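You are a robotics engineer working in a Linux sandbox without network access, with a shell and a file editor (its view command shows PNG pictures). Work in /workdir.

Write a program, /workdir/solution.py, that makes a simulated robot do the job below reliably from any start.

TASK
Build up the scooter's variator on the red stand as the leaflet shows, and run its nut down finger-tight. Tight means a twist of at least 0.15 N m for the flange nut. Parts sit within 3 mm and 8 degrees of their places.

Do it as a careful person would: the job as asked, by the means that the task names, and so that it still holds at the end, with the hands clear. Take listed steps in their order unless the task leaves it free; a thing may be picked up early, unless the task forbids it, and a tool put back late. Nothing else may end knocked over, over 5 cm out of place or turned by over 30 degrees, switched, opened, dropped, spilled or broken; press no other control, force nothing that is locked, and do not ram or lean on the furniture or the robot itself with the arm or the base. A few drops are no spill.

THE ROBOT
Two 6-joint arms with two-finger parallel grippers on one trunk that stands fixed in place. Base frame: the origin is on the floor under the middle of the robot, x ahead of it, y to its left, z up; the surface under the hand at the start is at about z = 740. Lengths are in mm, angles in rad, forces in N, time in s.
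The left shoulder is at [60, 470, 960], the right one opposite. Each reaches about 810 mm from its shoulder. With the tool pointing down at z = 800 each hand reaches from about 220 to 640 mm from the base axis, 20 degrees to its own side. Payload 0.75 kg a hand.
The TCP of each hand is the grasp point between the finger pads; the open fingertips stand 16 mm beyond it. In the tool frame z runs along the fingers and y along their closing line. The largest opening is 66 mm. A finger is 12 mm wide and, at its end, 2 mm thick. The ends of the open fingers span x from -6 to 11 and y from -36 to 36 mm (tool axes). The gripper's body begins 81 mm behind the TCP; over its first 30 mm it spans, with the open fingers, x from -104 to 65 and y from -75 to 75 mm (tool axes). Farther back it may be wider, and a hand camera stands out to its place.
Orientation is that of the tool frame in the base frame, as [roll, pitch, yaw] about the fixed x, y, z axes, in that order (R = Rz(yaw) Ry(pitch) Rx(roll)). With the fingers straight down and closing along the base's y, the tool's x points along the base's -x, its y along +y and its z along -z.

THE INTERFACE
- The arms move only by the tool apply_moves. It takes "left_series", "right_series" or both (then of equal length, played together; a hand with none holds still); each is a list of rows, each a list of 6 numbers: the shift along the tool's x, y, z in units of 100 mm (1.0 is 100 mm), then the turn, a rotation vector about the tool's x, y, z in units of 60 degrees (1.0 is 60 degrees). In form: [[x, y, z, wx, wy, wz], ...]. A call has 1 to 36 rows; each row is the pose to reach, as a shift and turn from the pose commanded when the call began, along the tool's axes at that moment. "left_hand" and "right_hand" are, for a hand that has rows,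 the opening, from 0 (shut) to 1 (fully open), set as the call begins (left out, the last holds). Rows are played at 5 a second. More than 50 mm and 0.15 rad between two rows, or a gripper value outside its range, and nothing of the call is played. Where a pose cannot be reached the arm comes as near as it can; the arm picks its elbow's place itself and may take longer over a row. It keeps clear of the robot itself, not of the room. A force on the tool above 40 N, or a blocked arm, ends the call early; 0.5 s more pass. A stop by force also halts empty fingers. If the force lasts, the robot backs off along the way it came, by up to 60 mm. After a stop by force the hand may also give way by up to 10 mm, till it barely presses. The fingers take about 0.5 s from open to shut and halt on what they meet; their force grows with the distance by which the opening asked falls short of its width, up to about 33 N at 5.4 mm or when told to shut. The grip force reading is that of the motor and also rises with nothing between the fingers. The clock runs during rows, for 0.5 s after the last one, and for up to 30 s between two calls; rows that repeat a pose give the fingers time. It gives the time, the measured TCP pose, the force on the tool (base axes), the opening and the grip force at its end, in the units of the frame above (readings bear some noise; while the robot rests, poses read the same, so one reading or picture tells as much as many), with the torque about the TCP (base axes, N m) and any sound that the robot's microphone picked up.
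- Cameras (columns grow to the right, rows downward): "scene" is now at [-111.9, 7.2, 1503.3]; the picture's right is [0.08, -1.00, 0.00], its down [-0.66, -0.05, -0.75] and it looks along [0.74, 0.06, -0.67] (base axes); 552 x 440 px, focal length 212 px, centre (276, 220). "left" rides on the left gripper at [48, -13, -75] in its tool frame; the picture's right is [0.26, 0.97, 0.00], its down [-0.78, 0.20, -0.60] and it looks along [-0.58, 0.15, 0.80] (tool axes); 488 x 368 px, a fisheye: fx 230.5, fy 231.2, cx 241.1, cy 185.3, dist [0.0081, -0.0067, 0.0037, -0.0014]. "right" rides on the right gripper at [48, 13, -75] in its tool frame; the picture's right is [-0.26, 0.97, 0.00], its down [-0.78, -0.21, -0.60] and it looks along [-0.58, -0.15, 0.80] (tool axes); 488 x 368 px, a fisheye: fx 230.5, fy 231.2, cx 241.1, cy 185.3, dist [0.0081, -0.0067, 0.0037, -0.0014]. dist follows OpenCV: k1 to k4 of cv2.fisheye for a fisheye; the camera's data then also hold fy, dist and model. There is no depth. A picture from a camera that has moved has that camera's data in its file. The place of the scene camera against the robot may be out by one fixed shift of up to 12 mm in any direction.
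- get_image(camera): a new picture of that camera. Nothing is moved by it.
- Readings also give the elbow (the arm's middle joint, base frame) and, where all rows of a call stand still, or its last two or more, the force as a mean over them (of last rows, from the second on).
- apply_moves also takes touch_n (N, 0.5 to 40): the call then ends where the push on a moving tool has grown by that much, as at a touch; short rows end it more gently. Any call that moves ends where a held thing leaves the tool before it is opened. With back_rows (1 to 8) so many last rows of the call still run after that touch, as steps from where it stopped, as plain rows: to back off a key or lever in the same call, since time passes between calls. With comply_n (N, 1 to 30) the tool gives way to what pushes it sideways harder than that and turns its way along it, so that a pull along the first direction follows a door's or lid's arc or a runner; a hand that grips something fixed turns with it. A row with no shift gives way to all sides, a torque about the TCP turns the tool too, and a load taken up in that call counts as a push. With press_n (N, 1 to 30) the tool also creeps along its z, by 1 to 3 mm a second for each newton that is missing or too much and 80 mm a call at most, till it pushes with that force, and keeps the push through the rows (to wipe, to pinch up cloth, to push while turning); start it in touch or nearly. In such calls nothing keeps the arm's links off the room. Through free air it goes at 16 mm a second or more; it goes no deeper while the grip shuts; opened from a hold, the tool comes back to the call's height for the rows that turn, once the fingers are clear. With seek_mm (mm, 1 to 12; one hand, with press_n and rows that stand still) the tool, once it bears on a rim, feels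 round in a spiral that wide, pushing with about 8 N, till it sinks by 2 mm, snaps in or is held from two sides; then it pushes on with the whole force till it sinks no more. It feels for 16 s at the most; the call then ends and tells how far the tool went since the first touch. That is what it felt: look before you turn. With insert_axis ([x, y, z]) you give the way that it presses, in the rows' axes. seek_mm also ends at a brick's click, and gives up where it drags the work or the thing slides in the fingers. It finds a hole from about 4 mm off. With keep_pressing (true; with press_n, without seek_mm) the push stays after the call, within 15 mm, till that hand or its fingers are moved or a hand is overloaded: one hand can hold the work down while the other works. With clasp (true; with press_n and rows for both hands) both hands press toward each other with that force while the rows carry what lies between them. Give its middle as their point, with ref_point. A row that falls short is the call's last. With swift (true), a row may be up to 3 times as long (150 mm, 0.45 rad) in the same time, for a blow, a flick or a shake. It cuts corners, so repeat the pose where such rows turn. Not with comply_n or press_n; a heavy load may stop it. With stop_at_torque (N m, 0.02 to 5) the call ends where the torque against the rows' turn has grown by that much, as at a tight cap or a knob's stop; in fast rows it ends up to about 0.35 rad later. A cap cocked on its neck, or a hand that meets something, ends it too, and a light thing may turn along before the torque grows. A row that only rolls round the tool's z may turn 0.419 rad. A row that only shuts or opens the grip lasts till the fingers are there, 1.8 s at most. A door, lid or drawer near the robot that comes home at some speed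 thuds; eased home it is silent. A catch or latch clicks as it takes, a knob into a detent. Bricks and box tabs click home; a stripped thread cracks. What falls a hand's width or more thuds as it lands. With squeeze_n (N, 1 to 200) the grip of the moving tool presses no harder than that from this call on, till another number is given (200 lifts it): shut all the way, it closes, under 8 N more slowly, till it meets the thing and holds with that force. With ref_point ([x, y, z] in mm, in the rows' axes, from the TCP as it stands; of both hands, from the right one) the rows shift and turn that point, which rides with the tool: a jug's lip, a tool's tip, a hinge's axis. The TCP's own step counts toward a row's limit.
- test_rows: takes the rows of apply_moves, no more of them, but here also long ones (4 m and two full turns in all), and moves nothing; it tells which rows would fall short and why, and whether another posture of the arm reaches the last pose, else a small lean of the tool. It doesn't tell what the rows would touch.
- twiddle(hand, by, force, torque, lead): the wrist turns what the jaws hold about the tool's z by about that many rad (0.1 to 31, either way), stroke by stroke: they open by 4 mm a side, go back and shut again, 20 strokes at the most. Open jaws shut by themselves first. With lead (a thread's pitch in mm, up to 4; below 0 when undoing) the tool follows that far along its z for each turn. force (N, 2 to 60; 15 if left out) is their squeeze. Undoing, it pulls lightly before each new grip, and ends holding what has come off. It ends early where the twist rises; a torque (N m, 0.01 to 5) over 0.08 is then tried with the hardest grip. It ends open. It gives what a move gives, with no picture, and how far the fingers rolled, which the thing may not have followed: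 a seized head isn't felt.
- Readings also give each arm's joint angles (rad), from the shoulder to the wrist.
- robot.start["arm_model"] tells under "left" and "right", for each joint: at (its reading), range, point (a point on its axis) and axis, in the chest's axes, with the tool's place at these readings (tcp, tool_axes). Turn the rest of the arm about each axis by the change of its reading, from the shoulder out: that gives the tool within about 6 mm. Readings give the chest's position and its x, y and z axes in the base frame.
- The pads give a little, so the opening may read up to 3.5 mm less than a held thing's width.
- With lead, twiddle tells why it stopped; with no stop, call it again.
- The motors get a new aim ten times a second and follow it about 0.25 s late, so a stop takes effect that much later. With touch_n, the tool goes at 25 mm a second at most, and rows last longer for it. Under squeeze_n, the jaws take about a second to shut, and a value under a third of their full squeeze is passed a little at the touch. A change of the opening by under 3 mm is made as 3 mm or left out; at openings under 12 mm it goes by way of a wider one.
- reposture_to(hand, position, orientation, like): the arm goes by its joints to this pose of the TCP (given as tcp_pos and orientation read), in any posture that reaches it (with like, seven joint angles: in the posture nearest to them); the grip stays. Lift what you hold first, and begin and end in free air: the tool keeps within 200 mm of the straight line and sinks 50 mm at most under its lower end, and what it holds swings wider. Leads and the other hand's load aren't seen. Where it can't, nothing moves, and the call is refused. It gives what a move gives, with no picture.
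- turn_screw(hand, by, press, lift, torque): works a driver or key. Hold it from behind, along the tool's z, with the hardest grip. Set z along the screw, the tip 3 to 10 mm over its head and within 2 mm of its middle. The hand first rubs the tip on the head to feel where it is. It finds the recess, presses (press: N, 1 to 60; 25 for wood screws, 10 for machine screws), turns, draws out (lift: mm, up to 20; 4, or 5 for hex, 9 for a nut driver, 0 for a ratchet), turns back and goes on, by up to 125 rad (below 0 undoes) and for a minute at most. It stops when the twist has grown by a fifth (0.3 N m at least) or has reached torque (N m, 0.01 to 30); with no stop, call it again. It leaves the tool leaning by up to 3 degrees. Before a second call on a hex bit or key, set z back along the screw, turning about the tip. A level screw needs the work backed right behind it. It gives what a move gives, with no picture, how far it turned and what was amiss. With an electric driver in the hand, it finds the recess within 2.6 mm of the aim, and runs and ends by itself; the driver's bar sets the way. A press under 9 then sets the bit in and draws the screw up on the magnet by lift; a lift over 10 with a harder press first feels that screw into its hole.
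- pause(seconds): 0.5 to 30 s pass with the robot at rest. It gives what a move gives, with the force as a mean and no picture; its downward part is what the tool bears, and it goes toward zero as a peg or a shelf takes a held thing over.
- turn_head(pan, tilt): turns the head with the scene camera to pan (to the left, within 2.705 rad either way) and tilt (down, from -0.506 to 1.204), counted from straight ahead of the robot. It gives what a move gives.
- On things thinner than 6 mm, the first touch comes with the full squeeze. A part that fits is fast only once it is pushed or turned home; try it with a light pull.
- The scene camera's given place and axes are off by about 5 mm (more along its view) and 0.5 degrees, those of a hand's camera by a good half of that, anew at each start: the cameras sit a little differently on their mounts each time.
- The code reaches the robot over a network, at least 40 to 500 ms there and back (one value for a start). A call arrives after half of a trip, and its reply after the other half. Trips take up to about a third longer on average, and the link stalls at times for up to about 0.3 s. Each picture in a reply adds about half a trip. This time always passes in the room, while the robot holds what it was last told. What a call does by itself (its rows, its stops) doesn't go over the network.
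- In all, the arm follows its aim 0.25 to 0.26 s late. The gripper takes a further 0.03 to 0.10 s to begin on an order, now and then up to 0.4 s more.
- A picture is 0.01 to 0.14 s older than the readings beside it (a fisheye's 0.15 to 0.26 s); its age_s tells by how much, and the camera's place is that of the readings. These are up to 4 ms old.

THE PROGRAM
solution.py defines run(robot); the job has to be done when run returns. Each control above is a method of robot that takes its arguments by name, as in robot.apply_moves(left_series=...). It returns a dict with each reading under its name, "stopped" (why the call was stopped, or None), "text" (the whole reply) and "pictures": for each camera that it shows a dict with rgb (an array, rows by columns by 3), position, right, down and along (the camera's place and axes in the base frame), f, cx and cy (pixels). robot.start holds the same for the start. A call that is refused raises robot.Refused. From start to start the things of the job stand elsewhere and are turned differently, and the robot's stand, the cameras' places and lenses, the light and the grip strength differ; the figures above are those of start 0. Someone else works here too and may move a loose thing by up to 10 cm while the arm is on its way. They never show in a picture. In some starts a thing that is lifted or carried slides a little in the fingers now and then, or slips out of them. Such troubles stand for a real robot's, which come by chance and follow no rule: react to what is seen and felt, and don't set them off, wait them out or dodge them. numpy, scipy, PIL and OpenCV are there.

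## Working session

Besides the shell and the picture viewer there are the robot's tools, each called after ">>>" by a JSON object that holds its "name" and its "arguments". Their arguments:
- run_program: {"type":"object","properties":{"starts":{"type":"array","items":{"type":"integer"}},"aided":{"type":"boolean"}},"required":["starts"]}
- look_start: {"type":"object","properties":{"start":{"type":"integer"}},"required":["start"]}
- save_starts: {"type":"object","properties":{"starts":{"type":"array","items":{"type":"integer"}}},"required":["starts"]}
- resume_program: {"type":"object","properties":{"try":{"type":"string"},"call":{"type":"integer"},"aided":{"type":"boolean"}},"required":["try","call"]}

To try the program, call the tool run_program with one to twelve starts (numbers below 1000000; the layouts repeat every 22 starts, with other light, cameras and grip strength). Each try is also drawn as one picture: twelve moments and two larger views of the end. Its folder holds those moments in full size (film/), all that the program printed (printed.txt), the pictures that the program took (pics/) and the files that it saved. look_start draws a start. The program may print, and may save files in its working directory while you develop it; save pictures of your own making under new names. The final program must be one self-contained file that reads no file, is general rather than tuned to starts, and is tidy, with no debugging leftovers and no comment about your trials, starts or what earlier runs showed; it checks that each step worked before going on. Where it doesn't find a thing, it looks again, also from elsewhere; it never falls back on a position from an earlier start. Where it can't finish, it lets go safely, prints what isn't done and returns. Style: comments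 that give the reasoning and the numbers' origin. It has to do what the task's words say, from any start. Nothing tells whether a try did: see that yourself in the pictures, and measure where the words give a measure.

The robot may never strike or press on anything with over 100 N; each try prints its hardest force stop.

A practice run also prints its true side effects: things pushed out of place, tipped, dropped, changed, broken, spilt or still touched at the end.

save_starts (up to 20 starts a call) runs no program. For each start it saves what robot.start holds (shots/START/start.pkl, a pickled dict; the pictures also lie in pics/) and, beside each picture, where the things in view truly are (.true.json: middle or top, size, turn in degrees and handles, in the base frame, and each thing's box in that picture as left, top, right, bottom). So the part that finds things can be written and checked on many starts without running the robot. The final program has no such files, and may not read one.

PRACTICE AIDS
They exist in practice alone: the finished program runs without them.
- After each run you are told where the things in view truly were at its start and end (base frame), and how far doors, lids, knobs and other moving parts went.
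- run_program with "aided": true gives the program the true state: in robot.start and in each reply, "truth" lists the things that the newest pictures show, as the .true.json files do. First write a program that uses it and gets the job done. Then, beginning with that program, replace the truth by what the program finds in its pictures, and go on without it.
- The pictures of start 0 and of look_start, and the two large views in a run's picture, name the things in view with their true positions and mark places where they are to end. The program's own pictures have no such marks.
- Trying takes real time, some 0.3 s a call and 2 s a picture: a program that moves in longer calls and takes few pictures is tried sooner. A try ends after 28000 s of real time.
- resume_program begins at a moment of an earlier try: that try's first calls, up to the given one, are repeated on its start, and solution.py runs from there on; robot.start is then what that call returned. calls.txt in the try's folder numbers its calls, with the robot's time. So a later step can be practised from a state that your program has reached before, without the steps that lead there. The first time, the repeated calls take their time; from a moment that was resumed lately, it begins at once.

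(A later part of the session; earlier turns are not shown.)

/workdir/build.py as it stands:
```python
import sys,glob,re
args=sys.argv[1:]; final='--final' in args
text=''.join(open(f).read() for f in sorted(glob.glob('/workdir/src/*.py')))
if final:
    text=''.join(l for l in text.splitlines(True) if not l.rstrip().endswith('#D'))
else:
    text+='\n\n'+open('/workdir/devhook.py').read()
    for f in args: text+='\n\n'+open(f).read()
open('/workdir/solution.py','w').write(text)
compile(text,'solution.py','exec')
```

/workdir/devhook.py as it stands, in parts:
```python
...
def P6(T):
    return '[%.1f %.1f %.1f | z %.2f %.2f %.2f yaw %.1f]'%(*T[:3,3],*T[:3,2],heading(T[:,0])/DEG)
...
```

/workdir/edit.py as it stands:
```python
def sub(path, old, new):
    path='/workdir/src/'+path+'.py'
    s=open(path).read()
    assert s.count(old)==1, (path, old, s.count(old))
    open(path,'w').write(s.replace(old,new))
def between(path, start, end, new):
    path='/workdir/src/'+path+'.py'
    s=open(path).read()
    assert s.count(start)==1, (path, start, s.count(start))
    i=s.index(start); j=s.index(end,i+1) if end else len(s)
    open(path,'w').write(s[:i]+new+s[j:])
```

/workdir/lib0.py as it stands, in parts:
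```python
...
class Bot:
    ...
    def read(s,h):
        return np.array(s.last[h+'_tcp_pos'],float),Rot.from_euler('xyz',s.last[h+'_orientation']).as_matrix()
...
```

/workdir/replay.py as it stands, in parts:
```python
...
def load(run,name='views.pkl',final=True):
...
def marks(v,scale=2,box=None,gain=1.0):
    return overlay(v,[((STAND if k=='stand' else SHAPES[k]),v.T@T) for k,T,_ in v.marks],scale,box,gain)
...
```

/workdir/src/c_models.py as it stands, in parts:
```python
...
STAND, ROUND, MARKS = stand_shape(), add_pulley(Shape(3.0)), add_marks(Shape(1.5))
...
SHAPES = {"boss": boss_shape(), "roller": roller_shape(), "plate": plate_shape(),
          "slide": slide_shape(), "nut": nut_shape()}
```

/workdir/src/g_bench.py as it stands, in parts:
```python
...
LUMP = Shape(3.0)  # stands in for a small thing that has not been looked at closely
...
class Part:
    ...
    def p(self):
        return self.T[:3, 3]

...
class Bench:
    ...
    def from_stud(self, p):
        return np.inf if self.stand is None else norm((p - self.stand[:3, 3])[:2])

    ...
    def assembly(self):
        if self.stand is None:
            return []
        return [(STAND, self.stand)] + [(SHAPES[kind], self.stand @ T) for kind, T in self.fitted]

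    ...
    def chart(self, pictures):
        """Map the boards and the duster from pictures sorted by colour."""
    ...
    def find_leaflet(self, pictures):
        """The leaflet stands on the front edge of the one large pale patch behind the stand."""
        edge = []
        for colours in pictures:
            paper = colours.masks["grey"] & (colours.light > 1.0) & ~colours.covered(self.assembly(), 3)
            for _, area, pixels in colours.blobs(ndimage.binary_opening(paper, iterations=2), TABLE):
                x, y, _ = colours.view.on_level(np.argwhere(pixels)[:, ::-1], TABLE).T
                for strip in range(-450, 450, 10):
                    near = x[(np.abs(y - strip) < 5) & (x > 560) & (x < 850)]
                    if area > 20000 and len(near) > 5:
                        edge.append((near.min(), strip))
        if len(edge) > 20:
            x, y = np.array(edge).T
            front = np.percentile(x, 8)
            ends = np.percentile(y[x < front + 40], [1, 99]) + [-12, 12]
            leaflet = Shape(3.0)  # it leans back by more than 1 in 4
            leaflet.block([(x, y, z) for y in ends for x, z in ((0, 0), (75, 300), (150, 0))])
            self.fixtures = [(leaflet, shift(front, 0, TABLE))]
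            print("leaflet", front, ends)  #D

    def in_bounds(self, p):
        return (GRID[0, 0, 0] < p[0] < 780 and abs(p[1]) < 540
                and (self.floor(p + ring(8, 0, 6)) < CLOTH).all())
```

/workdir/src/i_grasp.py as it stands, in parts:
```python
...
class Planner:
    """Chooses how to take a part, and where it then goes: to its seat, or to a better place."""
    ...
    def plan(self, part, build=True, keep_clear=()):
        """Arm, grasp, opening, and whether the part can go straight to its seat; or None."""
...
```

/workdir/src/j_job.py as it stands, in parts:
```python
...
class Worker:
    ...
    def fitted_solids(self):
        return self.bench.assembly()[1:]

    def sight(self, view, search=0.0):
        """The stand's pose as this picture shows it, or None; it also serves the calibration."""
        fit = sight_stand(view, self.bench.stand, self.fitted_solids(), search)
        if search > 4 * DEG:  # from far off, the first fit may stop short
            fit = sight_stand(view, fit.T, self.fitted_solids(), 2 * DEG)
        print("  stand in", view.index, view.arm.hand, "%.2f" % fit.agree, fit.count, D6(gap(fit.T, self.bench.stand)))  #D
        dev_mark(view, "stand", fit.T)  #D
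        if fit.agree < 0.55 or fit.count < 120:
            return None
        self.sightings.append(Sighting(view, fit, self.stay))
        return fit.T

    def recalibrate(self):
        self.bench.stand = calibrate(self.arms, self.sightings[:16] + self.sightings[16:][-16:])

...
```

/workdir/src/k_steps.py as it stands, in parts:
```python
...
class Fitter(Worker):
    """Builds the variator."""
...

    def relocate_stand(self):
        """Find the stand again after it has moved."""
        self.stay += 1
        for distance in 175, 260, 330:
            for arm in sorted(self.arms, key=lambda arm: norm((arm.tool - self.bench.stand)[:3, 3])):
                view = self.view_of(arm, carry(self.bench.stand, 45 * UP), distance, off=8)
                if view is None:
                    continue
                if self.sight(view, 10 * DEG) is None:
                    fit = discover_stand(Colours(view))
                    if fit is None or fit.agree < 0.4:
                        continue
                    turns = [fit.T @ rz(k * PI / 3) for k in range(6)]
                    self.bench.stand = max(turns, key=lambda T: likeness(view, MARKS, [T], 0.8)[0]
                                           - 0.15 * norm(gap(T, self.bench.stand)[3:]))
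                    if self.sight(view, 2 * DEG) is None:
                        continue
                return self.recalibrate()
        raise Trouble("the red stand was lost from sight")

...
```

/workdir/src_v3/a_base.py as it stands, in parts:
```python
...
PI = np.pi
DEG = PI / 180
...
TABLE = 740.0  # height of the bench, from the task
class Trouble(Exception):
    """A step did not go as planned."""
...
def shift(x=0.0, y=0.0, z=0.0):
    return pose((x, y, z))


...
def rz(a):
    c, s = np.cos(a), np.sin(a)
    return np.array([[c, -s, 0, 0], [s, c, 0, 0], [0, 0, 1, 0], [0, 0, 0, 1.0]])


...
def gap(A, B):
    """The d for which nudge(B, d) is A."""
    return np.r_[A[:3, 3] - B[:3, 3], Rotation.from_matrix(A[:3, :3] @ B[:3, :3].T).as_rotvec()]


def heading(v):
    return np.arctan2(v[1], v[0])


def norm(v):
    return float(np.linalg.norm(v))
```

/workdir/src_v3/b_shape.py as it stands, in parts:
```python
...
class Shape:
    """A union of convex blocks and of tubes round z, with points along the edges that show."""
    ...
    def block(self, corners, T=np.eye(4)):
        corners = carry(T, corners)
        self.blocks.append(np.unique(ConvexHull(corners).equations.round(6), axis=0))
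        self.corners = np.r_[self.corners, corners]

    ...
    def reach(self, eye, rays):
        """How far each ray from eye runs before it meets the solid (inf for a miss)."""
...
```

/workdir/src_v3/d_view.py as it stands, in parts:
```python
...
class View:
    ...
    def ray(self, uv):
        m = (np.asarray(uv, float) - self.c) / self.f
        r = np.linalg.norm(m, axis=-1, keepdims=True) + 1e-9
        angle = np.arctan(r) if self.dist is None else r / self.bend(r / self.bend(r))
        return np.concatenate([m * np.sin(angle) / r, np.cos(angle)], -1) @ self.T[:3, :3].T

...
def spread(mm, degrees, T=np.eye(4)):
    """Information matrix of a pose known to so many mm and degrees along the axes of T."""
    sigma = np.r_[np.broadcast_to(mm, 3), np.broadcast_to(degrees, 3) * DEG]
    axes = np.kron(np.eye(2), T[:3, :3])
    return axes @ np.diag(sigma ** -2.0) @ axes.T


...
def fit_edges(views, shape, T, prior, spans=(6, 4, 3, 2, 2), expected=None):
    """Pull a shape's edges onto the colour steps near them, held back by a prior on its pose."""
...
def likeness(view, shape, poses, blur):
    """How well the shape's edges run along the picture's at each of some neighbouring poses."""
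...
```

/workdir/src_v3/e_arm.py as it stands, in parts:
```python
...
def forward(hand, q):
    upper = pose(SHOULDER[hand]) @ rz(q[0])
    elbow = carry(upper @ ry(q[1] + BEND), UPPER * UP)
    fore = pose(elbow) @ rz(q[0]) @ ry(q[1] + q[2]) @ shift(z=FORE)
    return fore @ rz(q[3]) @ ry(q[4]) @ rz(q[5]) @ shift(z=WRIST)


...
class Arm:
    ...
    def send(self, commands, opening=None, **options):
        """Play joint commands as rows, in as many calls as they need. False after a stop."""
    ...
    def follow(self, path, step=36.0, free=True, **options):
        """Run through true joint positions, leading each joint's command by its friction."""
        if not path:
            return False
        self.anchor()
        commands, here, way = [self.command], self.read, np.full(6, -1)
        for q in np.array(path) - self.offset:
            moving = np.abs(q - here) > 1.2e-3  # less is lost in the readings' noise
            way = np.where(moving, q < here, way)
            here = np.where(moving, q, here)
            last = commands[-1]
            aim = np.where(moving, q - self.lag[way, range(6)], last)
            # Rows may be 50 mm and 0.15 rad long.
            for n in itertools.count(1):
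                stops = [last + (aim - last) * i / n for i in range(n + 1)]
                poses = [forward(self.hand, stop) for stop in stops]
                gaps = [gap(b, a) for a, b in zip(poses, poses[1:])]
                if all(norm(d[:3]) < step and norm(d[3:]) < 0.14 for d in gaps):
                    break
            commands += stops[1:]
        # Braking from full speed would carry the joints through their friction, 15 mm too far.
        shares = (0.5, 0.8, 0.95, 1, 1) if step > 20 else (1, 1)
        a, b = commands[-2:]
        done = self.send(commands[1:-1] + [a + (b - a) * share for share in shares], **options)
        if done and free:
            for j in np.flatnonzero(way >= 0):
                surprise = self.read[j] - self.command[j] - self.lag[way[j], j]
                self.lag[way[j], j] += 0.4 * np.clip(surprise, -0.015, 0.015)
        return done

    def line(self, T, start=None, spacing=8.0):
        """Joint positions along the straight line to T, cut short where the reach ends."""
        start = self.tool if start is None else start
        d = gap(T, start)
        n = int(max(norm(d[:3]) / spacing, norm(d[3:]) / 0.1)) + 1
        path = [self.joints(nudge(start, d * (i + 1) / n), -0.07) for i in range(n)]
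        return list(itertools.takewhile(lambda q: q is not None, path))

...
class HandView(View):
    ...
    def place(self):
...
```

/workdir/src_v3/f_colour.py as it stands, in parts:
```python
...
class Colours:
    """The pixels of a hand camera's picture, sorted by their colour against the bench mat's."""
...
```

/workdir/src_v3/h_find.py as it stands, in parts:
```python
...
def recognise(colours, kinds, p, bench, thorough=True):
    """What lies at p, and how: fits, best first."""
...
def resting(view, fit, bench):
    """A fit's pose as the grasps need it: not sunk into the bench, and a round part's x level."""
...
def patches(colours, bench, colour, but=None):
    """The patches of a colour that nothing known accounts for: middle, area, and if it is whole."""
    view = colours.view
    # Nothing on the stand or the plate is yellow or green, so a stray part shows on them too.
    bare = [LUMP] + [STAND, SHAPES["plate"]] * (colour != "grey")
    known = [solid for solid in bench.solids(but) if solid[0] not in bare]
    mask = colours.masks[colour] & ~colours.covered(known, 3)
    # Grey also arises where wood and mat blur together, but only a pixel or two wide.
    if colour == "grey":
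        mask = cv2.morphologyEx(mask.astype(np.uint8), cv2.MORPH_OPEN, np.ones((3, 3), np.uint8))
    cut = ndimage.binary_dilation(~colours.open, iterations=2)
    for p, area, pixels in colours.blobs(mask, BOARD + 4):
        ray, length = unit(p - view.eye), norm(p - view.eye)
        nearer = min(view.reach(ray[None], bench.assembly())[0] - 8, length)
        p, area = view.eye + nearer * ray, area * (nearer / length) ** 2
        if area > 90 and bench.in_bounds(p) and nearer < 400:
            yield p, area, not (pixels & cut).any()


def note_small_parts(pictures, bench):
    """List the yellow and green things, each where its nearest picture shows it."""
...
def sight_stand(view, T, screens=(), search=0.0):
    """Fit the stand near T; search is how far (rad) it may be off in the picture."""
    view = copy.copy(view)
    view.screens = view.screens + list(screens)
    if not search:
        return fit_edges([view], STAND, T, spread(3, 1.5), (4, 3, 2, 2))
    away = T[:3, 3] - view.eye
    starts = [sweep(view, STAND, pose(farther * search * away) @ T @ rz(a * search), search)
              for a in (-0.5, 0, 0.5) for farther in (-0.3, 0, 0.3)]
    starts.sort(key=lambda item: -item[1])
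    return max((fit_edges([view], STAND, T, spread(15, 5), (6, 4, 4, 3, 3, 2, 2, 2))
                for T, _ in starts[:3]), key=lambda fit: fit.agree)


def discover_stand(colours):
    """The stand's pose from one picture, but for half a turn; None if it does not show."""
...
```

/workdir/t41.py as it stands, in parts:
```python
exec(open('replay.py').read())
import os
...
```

```bash
cd /workdir; cp -r src src_v4; cat > /tmp/e.py <<'E'
exec(open('/workdir/edit.py').read())
between('e_arm','        # Braking from full speed','        if done and free:','''        rows = self.braked(commands) if step > 20 else commands[1:]
        done = self.send(rows + commands[-1:], **options)
''')
sub('e_arm','''    def line(self, T, start=None, spacing=8.0):''','''    def braked(self, commands):
        """The same way in rows that shorten toward its end.

        A sudden halt would carry the joints through their friction, up to 17 mm too low.
        """
        rows, left = [], 0.0
        for b, a in zip(commands[::-1], commands[-2::-1]):
            d = gap(forward(self.hand, b), forward(self.hand, a))
            length, done = max(norm(d[:3]), 100 * norm(d[3:])), 0.0
            while done < length:
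                rows.append(b + (a - b) * done / length)
                done += 2 + 0.5 * (left + done)
            left += length
        return rows[::-1]

    def line(self, T, start=None, spacing=8.0):''')
between('g_bench','        if len(edge) > 20:','    def in_bounds','''        if len(edge) < 20:
            return

        def on_line(angle):
            ahead = np.array(edge) @ [np.cos(angle), np.sin(angle)]
            near = np.abs(ahead - ahead[:, None]) < 4
            return near[near.sum(1).argmax()]

        angle = max(np.radians(np.arange(-15, 15.1, 0.5)), key=lambda a: on_line(a).sum())
        x, y = (np.array(edge)[on_line(angle)] @ rz(angle)[:2, :2]).T
        leaflet = Shape(3.0)  # it leans back by more than 1 in 4
        leaflet.block([(back, end, z) for end in (y.min() - 5, y.max() + 5)
                       for back, z in ((0, 0), (75, 300), (190, 0))])
        # Its lowest strip is in shadow, so it begins some 4 mm before its pale patch does.
        self.fixtures = [(leaflet, rz(angle) @ shift(np.median(x) - 4, 0, TABLE))]
        print("leaflet", angle / DEG, np.median(x), y.min(), y.max())  #D

''')
sub('h_find','''    # Nothing on the stand or the plate is yellow or green, so a stray part shows on them too.
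    bare = [LUMP] + [STAND, SHAPES["plate"]] * (colour != "grey")
''','''    # A stray yellow or green part also shows on the stand or the plate, or before the leaflet.
    bare = [LUMP]
    if colour != "grey":
        bare += [STAND, SHAPES["plate"]] + [shape for shape, _ in bench.fixtures]
''')
sub('h_find','''        nearer = min(view.reach(ray[None], bench.assembly())[0] - 8, length)
''','''        if view.reach(ray[None], bench.fixtures)[0] < length:  # it is only printed on the leaflet
            continue
        nearer = min(view.reach(ray[None], bench.assembly())[0] - 8, length)
''')
between('k_steps','                if self.sight(view, 10 * DEG) is None:','        raise Trouble("the red stand was lost','''                fit = self.seek_stand(view)
                if fit.agree > 0.55:
                    self.bench.stand = fit.T
                    if self.sight(view) is not None:
                        return self.recalibrate()
''')
sub('k_steps','''    def relocate_stand(self):''','''    def seek_stand(self, view):
        """The best fit of a stand that may have gone some way and turned."""
        known, screens = self.bench.stand, self.fitted_solids()
        fit = sight_stand(view, known, screens, 10 * DEG)
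        anew = discover_stand(Colours(view)) if fit.agree < 0.75 else None
        if anew:
            T = max((anew.T @ rz(k * PI / 3) for k in range(6)), key=lambda T:
                    likeness(view, MARKS, [T], 0.8)[0] - 0.15 * norm(gap(T, known)[3:]))
            fit = max(fit, sight_stand(view, T, screens, 2 * DEG), key=lambda fit: fit.agree)
        return fit

    def relocate_stand(self):''')
sub('j_job','''        if search > 4 * DEG:  # from far off, the first fit may stop short
            fit = sight_stand(view, fit.T, self.fitted_solids(), 2 * DEG)
''','')
sub('h_find','''    return max((fit_edges([view], STAND, T, spread(15, 5), (6, 4, 4, 3, 3, 2, 2, 2))
                for T, _ in starts[:3]), key=lambda fit: fit.agree)
''','''    fit = max((fit_edges([view], STAND, T, spread(15, 5), (6, 4, 4, 3, 3, 2, 2, 2))
               for T, _ in starts[:3]), key=lambda fit: fit.agree)
    # From far off, the first fit may stop short.
    return sight_stand(view, fit.T, search=2 * DEG) if search > 4 * DEG else fit
''')
E
python3 /tmp/e.py && python3 build.py && cat > t42.py <<'E'
exec(open('replay.py').read())
# leaflet + stray roller on 127; seek_stand on 122
arms,V=load('025_start127')
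b=Bench(); st=[t for t in V[12].truth if 'pulley' in t['name']][0]; b.stand=shift(*st['centre'][:2],TABLE)@rz(st['yaw']*DEG)
for a in arms.values(): a.offset=[v for v in V if v.arm is a][-1].arm.offset
P=[Colours(v.place()) for v in V[:18]]
b.find_leaflet(P); b.chart(P)
note_small_parts(P,b); print([(p.colour,p.p.round().tolist()) for p in b.parts])
st=[t for t in V[96].truth if 'pulley' in t['name']][0]; b.stand=shift(*st['centre'][:2],TABLE)@rz(st['yaw']*DEG)
for i0 in (95,97,112,127):
    b.parts=[]; note_small_parts([Colours(v.place()) for v in V[i0:i0+(1 if i0==95 else 14)]],b); print(i0,[(p.colour,p.p.round().tolist()) for p in b.parts if b.from_stud(p.p)>62])
c=Colours(V[95]); p=[p for p,_,_ in patches(c,b,'yellow')][0]; fits=recognise(c,['roller','nut'],p,b); print([(f.kind,round(f.score,2),P6(f.T)) for f in fits[:3]])
class A(Arm):
    def __init__(s,a): s.__dict__.update(a.__dict__); s.held=None
AA=[A(a) for a in arms.values()]
part=Part('yellow',resting(c.view,fits[0],b),'roller'); b.parts=[part]; t=time.time(); Planner(b,AA).plan(part); print(time.time()-t)
arms,V=load('025_start122')
class W: pass
w=W(); w.bench=Bench(); w.fitted_solids=lambda:[]
for i in 23,24,25:
    v=V[i]; v.place(); w.bench.stand=shift(335,-6,TABLE)@rz(heading((V[22].T@V[22].marks[0][1])[:,0])); t=time.time()
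    f=Fitter.seek_stand(w,v); print(i,f.agree,P6(f.T),P6(w.bench.stand),[ (t['centre'],t['yaw']) for t in v.truth if 'pulley' in t['name']],time.time()-t)
E
python3 t42.py
```

```text
leaflet -4.0 719.0742300118119 -140.09779601262153 291.11276098922167
[('yellow', [436.0, -213.0, 757.0]), ('yellow', [601.0, 209.0, 757.0]), ('yellow', [439.0, 231.0, 757.0]), ('yellow', [583.0, -247.0, 757.0]), ('yellow', [604.0, 281.0, 757.0]), ('yellow', [518.0, -247.0, 757.0]), ('yellow', [666.0, -188.0, 748.0]), ('green', [481.0, 216.0, 757.0]), ('green', [503.0, 371.0, 757.0]), ('green', [679.0, 374.0, 748.0])]
95 [('yellow', [719.0, 189.0, 748.0]), ('green', [679.0, 373.0, 748.0])]
97 [('yellow', [514.0, -249.0, 757.0]), ('yellow', [718.0, 191.0, 748.0]), ('green', [483.0, 212.0, 757.0]), ('green', [504.0, 371.0, 757.0]), ('green', [678.0, 374.0, 748.0])]
112 [('yellow', [514.0, -249.0, 757.0]), ('yellow', [718.0, 191.0, 748.0]), ('green', [482.0, 212.0, 757.0]), ('green', [504.0, 371.0, 757.0]), ('green', [678.0, 374.0, 748.0])]
127 [('yellow', [718.0, 191.0, 748.0]), ('yellow', [515.0, -247.0, 757.0]), ('green', [482.0, 213.0, 757.0]), ('green', [504.0, 372.0, 757.0]), ('green', [679.0, 374.0, 748.0])]
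[('roller', np.float64(0.62), '[714.9 190.2 750.1 | z 0.14 -0.99 0.02 yaw 79.4]'), ('roller', np.float64(0.61), '[716.1 190.6 749.7 | z 0.35 -0.94 -0.02 yaw -64.7]'), ('roller', np.float64(0.48), '[713.8 190.3 750.2 | z -1.00 -0.03 0.01 yaw -3.3]')]
plan roller cost 161 ('left', np.float64(19.1), 'lean 42', 31, False, 'rough')
0.2504391670227051
23 0.47687063 [333.7 2.2 739.8 | z 0.00 0.01 1.00 yaw -16.7] [335.0 -6.0 740.0 | z 0.00 0.00 1.00 yaw -22.5] [([333.0, -2.0, 781.0], -44.0)] 0.8497416973114014
24 0.4851954 [334.1 3.1 740.2 | z -0.00 0.01 1.00 yaw -16.9] [335.0 -6.0 740.0 | z 0.00 0.00 1.00 yaw -22.5] [([333.0, -2.0, 781.0], -44.0)] 0.8929300308227539
25 0.8814926 [334.6 3.1 739.7 | z 0.00 0.01 1.00 yaw -43.4] [335.0 -6.0 740.0 | z 0.00 0.00 1.00 yaw -22.5] [([333.0, -2.0, 781.0], -44.0)] 1.9186193943023682
```

```bash
cd /workdir; cat > /tmp/e.py <<'E'
exec(open('/workdir/edit.py').read())
between('k_steps','        anew = discover_stand(Colours(view)) if','    def relocate_stand','''        if fit.agree > 0.75:
            return fit
        fits = [sight_stand(view, known @ rz(a * DEG), screens, 10 * DEG)
                for a in (-32, -16, 16, 32)]
        anew = discover_stand(Colours(view))
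        if anew:
            T = max((anew.T @ rz(k * PI / 3) for k in range(6)), key=lambda T:
                    likeness(view, MARKS, [T], 0.8)[0] - 0.15 * norm(gap(T, known)[3:]))
            fits.append(sight_stand(view, T, screens, 2 * DEG))
        return max([fit] + fits, key=lambda fit: fit.agree)

''')
E
python3 /tmp/e.py && python3 build.py && python3 t42.py | tail -3
```

```text
23 0.88234496 [333.9 2.2 739.8 | z -0.00 0.01 1.00 yaw -43.5] [335.0 -6.0 740.0 | z 0.00 0.00 1.00 yaw -22.5] [([333.0, -2.0, 781.0], -44.0)] 4.1613428592681885
24 0.90306216 [334.0 3.3 740.4 | z 0.00 0.00 1.00 yaw -43.4] [335.0 -6.0 740.0 | z 0.00 0.00 1.00 yaw -22.5] [([333.0, -2.0, 781.0], -44.0)] 4.435957908630371
25 0.8814926 [334.6 3.1 739.7 | z 0.00 0.01 1.00 yaw -43.4] [335.0 -6.0 740.0 | z 0.00 0.00 1.00 yaw -22.5] [([333.0, -2.0, 781.0], -44.0)] 5.48743462562561
```

>>> {"name": "run_program", "arguments": {"starts": [110,113,115,116,117], "aided": true}}

```text
start 110: the program ran to its end; ended at 1095 s after 480 calls; force stops 0; side effects: none; picture: runs/026_start110/film.png
truly, at the start (base frame, mm): variator pulley middle [459.0, 47.0, 781.0], turned 33.0 degrees; steel boss middle [611.0, 372.0, 768.0], turned 84.0 degrees; ramp plate middle [465.0, -132.0, 761.0], turned 72.0 degrees; roller weight middle [667.0, 304.0, 750.0], turned -38.0 degrees; roller weight middle [647.0, -162.0, 759.0], turned -118.0 degrees; roller weight middle [572.0, 357.0, 759.0], turned 140.0 degrees; roller weight middle [485.0, -241.0, 759.0], turned 159.0 degrees; roller weight middle [547.0, 168.0, 759.0], turned -88.0 degrees; roller weight middle [563.0, -128.0, 759.0], turned 19.0 degrees; slide piece middle [439.0, 194.0, 758.0], turned 127.0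 degrees; slide piece middle [546.0, 206.0, 758.0], turned -161.0 degrees; slide piece middle [481.0, 294.0, 758.0], turned 1.0 degrees; flange nut middle [412.0, -284.0, 746.0], turned 170.0 degrees; parts board middle [540.0, 265.0, 748.0], turned -90.0 degrees; parts board middle [540.0, -185.0, 748.0], turned -90.0 degrees; duster middle [509.0, 507.0, 759.0], its own corners [[434.0, 565.0, 769.0], [487.0, 512.0, 741.0], [467.0, 449.0, 741.0], [581.0, 580.0, 741.0]], 28% lying open
truly, at the end (base frame, mm): variator pulley middle [335.0, 10.0, 781.0], turned 34.0 degrees; ramp plate middle [335.0, 11.0, 799.0], turned 153.0 degrees; slide piece middle [290.0, 33.0, 797.0], turned 154.0 degrees; slide piece middle [338.0, -39.0, 797.0], turned -87.0 degrees; slide piece middle [377.0, 38.0, 797.0], turned 33.0 degrees; flange nut middle [335.0, 10.0, 812.0], turned 139.0 degrees; duster middle [509.0, 507.0, 759.0], its own corners [[434.0, 565.0, 769.0], [487.0, 512.0, 741.0], [467.0, 449.0, 741.0], [581.0, 580.0, 741.0]], 28% lying open; parts board middle [540.0, 265.0, 748.0], turned -90.0 degrees; parts board middle [540.0, -185.0, 748.0], turned -90.0 degrees
-280.9 747.5 | z -0.02 -0.00 1.00 yaw 50.0]'), ('nut', '0.54', '[414.1 -280.7 746.4 | z -0.03 -0.00 1.00 yaw 18.5]')]
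  examine 116 [('nut', '0.78', '[413.9 -280.7 746.9 | z -0.02 -0.02 1.00 yaw 50.4]'), ('nut', '0.55', '[414.0 -280.7 746.7 | z -0.02 -0.02 1.00 yaw 16.7]')]
plan nut cost 2 ('right', 19, 'lean 2', 31, True, '')
  pre-grasp 117 0.73 (-0.3 -0.6 1.1 | -1.0 -0.0 -0.5)
  at grasp (-0.8 0.2 -0.0 | 0.1 -0.1 0.1)
  hold 118 w 18.1 0.68 0.71 110 (-0.0 -0.1 0.5 | 0.1 -2.1 -0.4)
  hold 119 w 18.1 0.66 0.69 107 (-0.3 -0.1 0.3 | 0.2 -0.7 -0.1)
  stand in 119 right 0.94 217 (-0.5 -0.4 -0.7 | -0.3 0.1 -0.0)
  feel (0, 0) over (-0.1 -0.6 20.8 | -0.2 0.1 -0.1) then (-0.5 -0.5 9.1 | -0.2 -0.0 -0.1) top 17.5 [-0.4, -3.6, 3.4]
  stand in 120 right 0.89 223 (-0.4 0.4 -0.2 | -0.0 -0.2 -0.0)
  nut 0.71 [-0.1 0.0 79.9 | z 0.02 0.00 1.00 yaw 39.0]
  stroke q5 2.87 w 18.1 [-0.47, 0.13, 0.06] False
  stand in 121 right 0.91 222 (-0.3 0.6 -0.3 | 0.0 -0.2 -0.0)
  nut 0.70 [-0.1 0.1 78.9 | z 0.03 0.00 1.00 yaw 39.0]
  stroke q5 2.87 w 18.1 [-0.31, -0.01, 0.03] False
  stand in 122 right 0.91 219 (-0.5 0.6 -0.3 | -0.1 0.1 -0.7)
  nut 0.72 [-0.0 0.3 78.2 | z 0.02 -0.00 1.00 yaw 39.0]
  stroke q5 2.87 w 18.1 [0.38, -0.11, 0.05] False
  stand in 123 right 0.90 220 (-0.2 0.7 -0.3 | 0.0 0.1 -0.3)
  nut 0.68 [-0.0 0.2 77.1 | z 0.02 0.00 1.00 yaw 39.9]
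  stroke q5 2.87 w 18.1 [0.3, -0.21, 0.03] False
  stand in 124 right 0.93 213 (-0.8 -0.4 -0.3 | 0.1 -0.2 -0.2)
  nut 0.65 [0.3 0.3 76.3 | z 0.01 -0.00 1.00 yaw 39.0]
  stroke q5 2.88 w 18.1 [0.4, -0.09, 0.04] False
  stand in 125 right 0.90 213 (-0.4 -0.1 -0.3 | -0.0 -0.2 -0.1)
  nut 0.68 [0.2 0.2 74.8 | z 0.02 -0.01 1.00 yaw 39.2]
  stroke q5 2.87 w 18.1 [0.28, -0.07, 0.05] False
  stand in 126 right 0.92 208 (-0.7 -1.0 -0.5 | -0.0 -0.2 -0.5)
  nut 0.66 [0.2 0.2 73.7 | z 0.02 -0.00 1.00 yaw 40.3]
right arm stopped: stopped in row 15 (right hand): the torque grew by the amount asked; the commanded pose is now the measured one
  stroke q5 1.73 w 18.1 [0.26, -0.16, -0.15] True
  stand in 127 right 0.94 244 (-0.5 -0.6 -0.2 | 0.1 -0.1 -0.3)
  nut 0.62 [0.0 0.5 73.6 | z -0.00 0.00 1.00 yaw 106.3]
right arm stopped: stopped in row 4 (right hand): the torque grew by the amount asked; the commanded pose is now the measured one
  stroke q5 -2.44 w 18.1 [0.29, -0.06, 0.01] True
  stand in 128 right 0.89 216 (-0.5 -0.2 -0.5 | 0.0 -0.1 -0.4)
  nut 0.59 [0.5 -0.2 73.7 | z 0.00 -0.00 1.00 yaw -15.9]
the variator is built and its nut is tight

start 113: the simulator could not run this start; take another

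start 115: the program ran to its end; ended at 1196 s after 525 calls; force stops 0; side effects: none; picture: runs/026_start115/film.png
truly, at the start (base frame, mm): variator pulley middle [578.0, 51.0, 781.0], turned 152.0 degrees; steel boss middle [520.0, 234.0, 768.0], turned 49.0 degrees; ramp plate middle [517.0, -135.0, 763.0], turned 24.0 degrees; roller weight middle [550.0, 358.0, 759.0], turned -83.0 degrees; roller weight middle [441.0, -299.0, 759.0], turned 165.0 degrees; roller weight middle [642.0, 333.0, 759.0], turned 91.0 degrees; roller weight middle [634.0, -220.0, 759.0], turned 53.0 degrees; roller weight middle [406.0, 296.0, 747.0], turned 61.0 degrees; roller weight middle [677.0, -279.0, 747.0], turned -61.0 degrees; slide piece middle [567.0, 232.0, 758.0], turned -147.0 degrees; slide piece middle [521.0, 310.0, 758.0], turned 32.0 degrees; slide piece middle [630.0, 280.0, 758.0], turned -45.0 degrees; flange nut middle [497.0, -287.0, 755.0], turned -59.0 degrees; parts board middle [548.0, 269.0, 748.0], turned -91.0 degrees; parts board middle [541.0, -192.0, 748.0], turned -89.0 degrees
truly, at the end (base frame, mm): variator pulley middle [336.0, 7.0, 781.0], turned 152.0 degrees; ramp plate middle [336.0, 6.0, 799.0], turned 31.0 degrees; slide piece middle [292.0, 31.0, 797.0], turned 151.0 degrees; slide piece middle [378.0, 33.0, 797.0], turned 32.0 degrees; slide piece middle [337.0, -44.0, 797.0], turned -88.0 degrees; flange nut middle [336.0, 7.0, 812.0], turned -41.0 degrees; duster middle [509.0, 507.0, 759.0], its own corners [[434.0, 566.0, 769.0], [487.0, 512.0, 741.0], [467.0, 449.0, 741.0], [581.0, 581.0, 741.0]], 28% lying open; parts board middle [548.0, 269.0, 748.0], turned -91.0 degrees; parts board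 middle [541.0, -192.0, 748.0], turned -89.0 degrees
.4 -0.1 0.5 | 1.1 -0.4 -0.4)
  seat slide 0.65 0.75 197 [-24.9 43.7 58.2 | z -0.02 -0.03 1.00 yaw 119.1] (0.3 -0.3 0.9 | -1.9 -0.8 -0.9)
  examine 127 [('nut', '0.69', '[495.8 -287.4 756.2 | z -0.01 -0.01 1.00 yaw 2.2]'), ('roller', '0.38', '[491.6 -288.6 758.9 | z -0.94 -0.35 0.02 yaw 16.5]')]
plan nut cost 2 ('right', 19, 'lean 1', 31, True, '')
  pre-grasp 128 0.68 (0.2 0.0 0.0 | -0.8 -0.2 -1.2)
  at grasp (0.5 -0.5 0.5 | 0.2 0.3 0.1)
  hold 129 w 18.0 0.51 0.55 100 (-1.4 -0.2 0.7 | 0.2 -2.7 -0.1)
  hold 130 w 18.0 0.61 0.70 109 (1.1 0.3 -1.7 | 0.1 2.6 -0.0)
  stand in 130 right 0.94 200 (0.3 -0.6 0.2 | -0.0 0.2 0.4)
  feel (0, 0) over (-0.7 0.2 20.5 | -0.0 0.1 -0.2) then (-0.2 0.0 10.2 | -0.2 -0.1 0.2) top 17.5 [1.6, 2.5, 9.9]
  stand in 131 right 0.89 229 (1.4 -1.1 0.5 | 0.2 0.1 0.3)
  nut 0.66 [0.1 -0.1 80.0 | z -0.01 -0.01 1.00 yaw -77.8]
  stroke q5 2.87 w 18.0 [0.22, 0.02, 0.01] False
  stand in 132 right 0.89 220 (1.1 -1.4 0.5 | 0.2 0.1 0.2)
  nut 0.65 [0.2 -0.3 79.4 | z -0.01 -0.02 1.00 yaw -79.4]
  stroke q5 2.87 w 18.0 [-0.3, 0.22, 0.0] False
  stand in 133 right 0.91 220 (0.9 -1.2 0.4 | 0.2 0.1 0.1)
  nut 0.71 [0.2 -0.3 78.2 | z -0.01 -0.02 1.00 yaw -77.4]
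  stroke q5 2.86 w 18.0 [-0.27, -0.01, 0.04] False
  stand in 134 right 0.89 218 (0.5 -1.2 0.3 | 0.2 0.0 0.1)
  nut 0.70 [0.1 -0.2 77.2 | z -0.01 -0.02 1.00 yaw -76.9]
  stroke q5 2.87 w 18.0 [0.34, -0.18, 0.04] False
  stand in 135 right 0.89 215 (0.2 -1.5 0.6 | 0.2 0.0 0.0)
  nut 0.63 [0.1 -0.4 76.4 | z -0.00 -0.01 1.00 yaw -76.9]
  stroke q5 2.87 w 18.0 [-0.08, 0.07, 0.0] False
  stand in 136 right 0.90 216 (0.1 -1.5 0.7 | 0.2 0.1 0.0)
  nut 0.65 [0.1 -0.3 74.9 | z -0.00 -0.01 1.00 yaw -78.6]
  stroke q5 2.88 w 18.0 [-0.12, 0.23, 0.04] False
  stand in 137 right 0.89 222 (-0.2 -3.1 0.3 | 0.2 -0.0 -0.5)
  nut 0.62 [0.0 -0.3 74.0 | z -0.01 -0.02 1.00 yaw -78.5]
right arm stopped: stopped in row 15 (right hand): the torque grew by the amount asked; the commanded pose is now the measured one
  stroke q5 1.76 w 18.0 [0.26, 0.01, -0.15] True
  stand in 138 right 0.93 205 (-0.3 -0.7 0.4 | 0.1 0.1 -0.2)
  nut 0.42 [0.4 -0.2 73.6 | z 0.02 0.00 1.00 yaw -12.2]
right arm stopped: stopped in row 5 (right hand): the torque grew by the amount asked; the commanded pose is now the measured one
  stroke q5 -2.42 w 18.0 [-0.27, 0.18, -0.03] True
  stand in 139 right 0.76 213 (-0.5 -1.7 -0.1 | 0.4 0.1 0.2)
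  nut 0.50 [-0.4 -0.3 74.1 | z 0.00 0.01 1.00 yaw -138.0]
the variator is built and its nut is tight

start 116: the program ran to its end; ended at 1493 s after 655 calls; force stops 0; side effects: none; picture: runs/026_start116/film.png
truly, at the start (base frame, mm): variator pulley middle [465.0, 43.0, 781.0], turned 95.0 degrees; steel boss middle [513.0, 187.0, 768.0], turned 100.0 degrees; ramp plate middle [515.0, -99.0, 762.0], turned -176.0 degrees; roller weight middle [554.0, 208.0, 759.0], turned -23.0 degrees; roller weight middle [668.0, -263.0, 747.0], turned -74.0 degrees; roller weight middle [679.0, 356.0, 747.0], turned -132.0 degrees; roller weight middle [513.0, -230.0, 759.0], turned -150.0 degrees; roller weight middle [495.0, 384.0, 750.0], turned 170.0 degrees; roller weight middle [626.0, -149.0, 759.0], turned 179.0 degrees; slide piece middle [457.0, 209.0, 758.0], turned 102.0 degrees; slide piece middle [596.0, 375.0, 758.0], turned 81.0 degrees; slide piece middle [547.0, 412.0, 746.0], turned -175.0 degrees; flange nut middle [614.0, -211.0, 755.0], turned 24.0 degrees; parts board middle [540.0, 265.0, 748.0], turned -90.0 degrees; parts board middle [535.0, -182.0, 748.0], turned -91.0 degrees; leaflet middle [799.0, 87.0, 873.0], turned -81.0 degrees
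truly, at the end (base frame, mm): variator pulley middle [336.0, 15.0, 781.0], turned 89.0 degrees; steel boss middle [335.0, 16.0, 773.0], turned 35.0 degrees; ramp plate middle [515.0, -99.0, 762.0], turned -176.0 degrees; roller weight middle [370.0, 14.0, 781.0], turned -1.0 degrees; roller weight middle [353.0, -16.0, 781.0], turned 119.0 degrees; roller weight middle [300.0, 16.0, 781.0], turned -2.0 degrees; roller weight middle [352.0, 44.0, 781.0], turned -121.0 degrees; roller weight middle [320.0, 45.0, 781.0], turned 119.0 degrees; roller weight middle [317.0, -15.0, 781.0], turned -120.0 degrees; slide piece middle [457.0, 209.0, 758.0], turned 102.0 degrees; slide piece middle [596.0, 375.0, 758.0], turned 81.0 degrees; slide piece middle [547.0, 412.0, 746.0], turned -175.0 degrees; flange nut middle [614.0, -211.0, 755.0], turned 24.0 degrees; duster middle [509.0, 507.0, 759.0], its own corners [[434.0, 566.0, 769.0], [487.0, 512.0, 741.0], [467.0, 449.0, 741.0], [581.0, 581.0, 741.0]], 28% lying open; parts board middle [540.0, 265.0, 748.0], turned -90.0 degrees; parts board middle [535.0, -182.0, 748.0], turned -91.0 degrees
w', [440.0, -98.0, 757.0]), ('yellow', [463.0, -239.0, 748.0]), ('yellow', [433.0, -154.0, 748.0]), ('yellow', [463.0, -203.0, 757.0]), ('yellow', [422.0, -273.0, 757.0]), ('yellow', [454.0, -282.0, 757.0]), ('yellow', [444.0, -195.0, 757.0]), ('yellow', [459.0, 287.0, 748.0]), ('yellow', [425.0, -245.0, 757.0]), ('yellow', [443.0, -256.0, 748.0]), ('yellow', [460.0, -265.0, 748.0]), ('yellow', [500.0, -244.0, 748.0]), ('yellow', [460.0, 213.0, 757.0]), ('yellow', [537.0, 203.0, 757.0]), ('yellow', [431.0, -132.0, 757.0]), ('yellow', [485.0, 261.0, 757.0])]
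no plate is in sight
  stand in 215 left 0.75 619 (0.0 -0.0 -0.0 | -0.0 -0.0 0.0)
calibrated [-1.  -0.1  0.1  1.8 -0.  -2.6 -0.3  0.3 -0.   0.   0.2 -0.6  1.2 -0.4 -0.4 -1.1] rms 0.71 20
   arrived (-0.4 0.7 -8.5 | 0.3 0.9 0.1)
   arrived (-0.0 -1.1 -7.3 | -0.4 0.6 0.0)
   plate [512.1 -102.1 761.6 | z 0.00 0.22 0.98 yaw -177.1] 0.62 0.21 [0.45, 0.47, 0.48, 0.51, 0.6]
   plate [512.1 -102.1 761.6 | z 0.00 0.22 0.98 yaw -177.2] 0.61 0.20 [0.44, 0.47, 0.48, 0.5, 0.61]
   plate [518.7 -105.4 757.4 | z 0.06 0.13 0.99 yaw 13.0] 0.32 0.11 [0.23, 0.25, 0.26, 0.27, 0.28]
   plate [519.4 -108.1 742.4 | z -0.09 -0.05 0.99 yaw 23.1] 0.31 0.08 [0.07, 0.1, 0.15, 0.16, 0.19]
[('green', [596.0, 374.0, 757.0]), ('green', [457.0, 209.0, 757.0]), ('green', [545.0, 411.0, 748.0]), ('nut', [610.0, -215.0, 756.0]), ('yellow', [624.0, -267.0, 748.0]), ('yellow', [635.0, -128.0, 748.0]), ('yellow', [613.0, -97.0, 748.0]), ('yellow', [440.0, -98.0, 757.0]), ('yellow', [463.0, -239.0, 748.0]), ('yellow', [433.0, -154.0, 748.0]), ('yellow', [463.0, -203.0, 757.0]), ('yellow', [422.0, -273.0, 757.0]), ('yellow', [454.0, -282.0, 757.0]), ('yellow', [444.0, -195.0, 757.0]), ('yellow', [459.0, 287.0, 748.0]), ('yellow', [425.0, -245.0, 757.0]), ('yellow', [443.0, -256.0, 748.0]), ('yellow', [460.0, -265.0, 748.0]), ('yellow', [500.0, -244.0, 748.0]), ('yellow', [460.0, 213.0, 757.0]), ('yellow', [537.0, 203.0, 757.0]), ('yellow', [431.0, -132.0, 757.0]), ('yellow', [485.0, 261.0, 757.0]), ('yellow', [473.0, -177.0, 757.0]), ('yellow', [458.0, 160.0, 757.0])]
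no plate is in sight
Traceback (most recent call last):
  File "solution.py", line 2368, in run
    fitter.do_step(kind, count)
    ~~~~~~~~~~~~~~^^^^^^^^^^^^^
  File "solution.py", line 2351, in do_step
    raise Trouble(f"the {kind} step kept going wrong")
<run_path>.Trouble: the plate step kept going wrong
stopping: the plate step kept going wrong
not done: plate, slide, nut

start 117: the program ran to its end; ended at 1173 s after 551 calls; force stops 0; side effects: none; picture: runs/026_start117/film.png
truly, at the start (base frame, mm): variator pulley middle [470.0, -85.0, 781.0], turned 172.0 degrees; steel boss middle [492.0, 138.0, 768.0], turned 54.0 degrees; ramp plate middle [540.0, -252.0, 763.0], turned 179.0 degrees; roller weight middle [597.0, 263.0, 759.0], turned 31.0 degrees; roller weight middle [637.0, -206.0, 759.0], turned -39.0 degrees; roller weight middle [674.0, 211.0, 750.0], turned -51.0 degrees; roller weight middle [542.0, -348.0, 759.0], turned 37.0 degrees; roller weight middle [558.0, 64.0, 759.0], turned 49.0 degrees; roller weight middle [498.0, -347.0, 759.0], turned 71.0 degrees; slide piece middle [433.0, 31.0, 746.0], turned -76.0 degrees; slide piece middle [491.0, 60.0, 758.0], turned 130.0 degrees; slide piece middle [650.0, 104.0, 758.0], turned -37.0 degrees; flange nut middle [445.0, -360.0, 755.0], turned -27.0 degrees; parts board middle [540.0, 165.0, 748.0], turned -90.0 degrees; parts board middle [539.0, -295.0, 748.0], turned -88.0 degrees; duster middle [509.0, 407.0, 759.0], its own corners [[434.0, 465.0, 769.0], [487.0, 412.0, 741.0], [467.0, 349.0, 741.0], [581.0, 480.0, 741.0]], 28% lying open
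truly, at the end (base frame, mm): variator pulley middle [335.0, 12.0, 781.0], turned 179.0 degrees; ramp plate middle [335.0, 12.0, 799.0], turned -62.0 degrees; slide piece middle [285.0, 13.0, 797.0], turned 178.0 degrees; slide piece middle [361.0, 53.0, 797.0], turned 60.0 degrees; slide piece middle [358.0, -33.0, 797.0], turned -62.0 degrees; flange nut middle [335.0, 12.0, 812.0], turned -16.0 degrees; duster middle [509.0, 407.0, 759.0], its own corners [[434.0, 465.0, 769.0], [487.0, 412.0, 741.0], [467.0, 349.0, 741.0], [581.0, 480.0, 741.0]], 28% lying open; parts board middle [539.0, -295.0, 748.0], turned -88.0 degrees; parts board middle [540.0, 165.0, 748.0], turned -90.0 degrees
eat slide 0.76 0.89 201 [-24.9 42.9 58.2 | z -0.01 -0.00 1.00 yaw 120.0] (-0.4 0.1 0.9 | -0.7 0.2 -0.0)
  examine 122 [('nut', '0.74', '[445.6 -356.6 756.7 | z -0.03 -0.02 1.00 yaw 33.2]'), ('nut', '0.56', '[446.2 -356.7 755.5 | z -0.01 -0.01 1.00 yaw 1.4]')]
plan nut cost 1 ('right', 19, 'lean 2', 31, True, '')
  pre-grasp 123 0.67 (-0.1 0.2 0.1 | -0.7 0.6 -0.5)
  at grasp (-0.6 -0.2 -0.9 | -0.1 -0.1 0.0)
  hold 124 w 17.9 0.63 0.67 106 (-0.7 -0.1 0.6 | 0.2 -0.7 0.0)
  hold 125 w 17.9 0.53 0.67 106 (0.2 0.2 -0.5 | 0.2 0.4 -0.2)
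  stand in 125 right 0.90 214 (-0.6 -0.9 -1.0 | -0.1 -0.0 -0.1)
  feel (0, 0) over (-0.6 -0.7 21.2 | -0.1 0.1 0.1) then (-1.3 0.3 9.1 | 0.2 0.3 0.0) top 17.5 [0.6, -0.4, 5.1]
  stand in 126 right 0.94 229 (-0.9 -0.9 -0.8 | 0.3 -0.1 0.1)
  nut 0.71 [0.1 -0.1 80.0 | z -0.01 -0.02 1.00 yaw -102.4]
  stroke q5 2.87 w 17.9 [-0.46, 0.31, 0.03] False
  stand in 127 right 0.94 226 (-0.7 -0.6 -0.8 | 0.2 -0.1 0.1)
  nut 0.67 [0.0 -0.3 79.3 | z -0.01 -0.01 1.00 yaw -101.9]
  stroke q5 2.87 w 17.9 [-0.38, 0.19, 0.0] False
  stand in 128 right 0.95 234 (-0.2 -0.4 -0.6 | 0.3 -0.1 0.1)
  nut 0.69 [0.1 -0.3 78.1 | z -0.02 -0.02 1.00 yaw -100.6]
  stroke q5 2.86 w 17.9 [-0.2, 0.21, 0.08] False
  stand in 129 right 0.94 228 (-0.4 -0.8 -0.8 | 0.2 -0.1 0.0)
  nut 0.71 [-0.0 -0.3 77.1 | z -0.01 -0.02 1.00 yaw -101.6]
  stroke q5 2.86 w 17.9 [-0.21, 0.24, 0.09] False
  stand in 130 right 0.95 225 (-0.7 -1.7 -0.7 | 0.3 -0.1 0.2)
  nut 0.63 [-0.1 -0.5 76.3 | z -0.01 -0.01 1.00 yaw -101.0]
  stroke q5 2.87 w 17.9 [-0.18, 0.23, 0.02] False
  stand in 131 right 0.96 225 (-0.9 -1.6 -0.7 | 0.2 -0.1 0.1)
  nut 0.64 [0.1 -0.2 74.8 | z -0.01 -0.01 1.00 yaw -102.4]
  stroke q5 2.87 w 17.9 [-0.3, 0.01, 0.09] False
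  stand in 132 right 0.93 230 (-0.2 -1.1 -0.6 | 0.2 -0.1 0.1)
  nut 0.63 [-0.1 -0.4 74.1 | z -0.01 -0.01 1.00 yaw -101.0]
right arm stopped: stopped in row 10 (right hand): the torque grew by the amount asked; the commanded pose is now the measured one
  stroke q5 1.30 w 18.1 [-0.27, 0.18, -0.12] True
  stand in 133 right 0.94 219 (-0.3 -1.4 -0.7 | -0.0 0.2 0.1)
  nut 0.43 [0.7 -0.2 73.7 | z 0.01 -0.00 1.00 yaw -10.4]
right arm stopped: stopped in row 9 (right hand): the torque grew by the amount asked; the commanded pose is now the measured one
  stroke q5 -1.75 w 18.1 [-0.34, 0.25, -0.01] True
  stand in 134 right 0.91 202 (-0.3 -0.4 -0.7 | 0.1 -0.2 0.1)
  nut 0.57 [-0.4 0.2 73.7 | z -0.00 0.01 1.00 yaw 165.6]
the variator is built and its nut is tight
```

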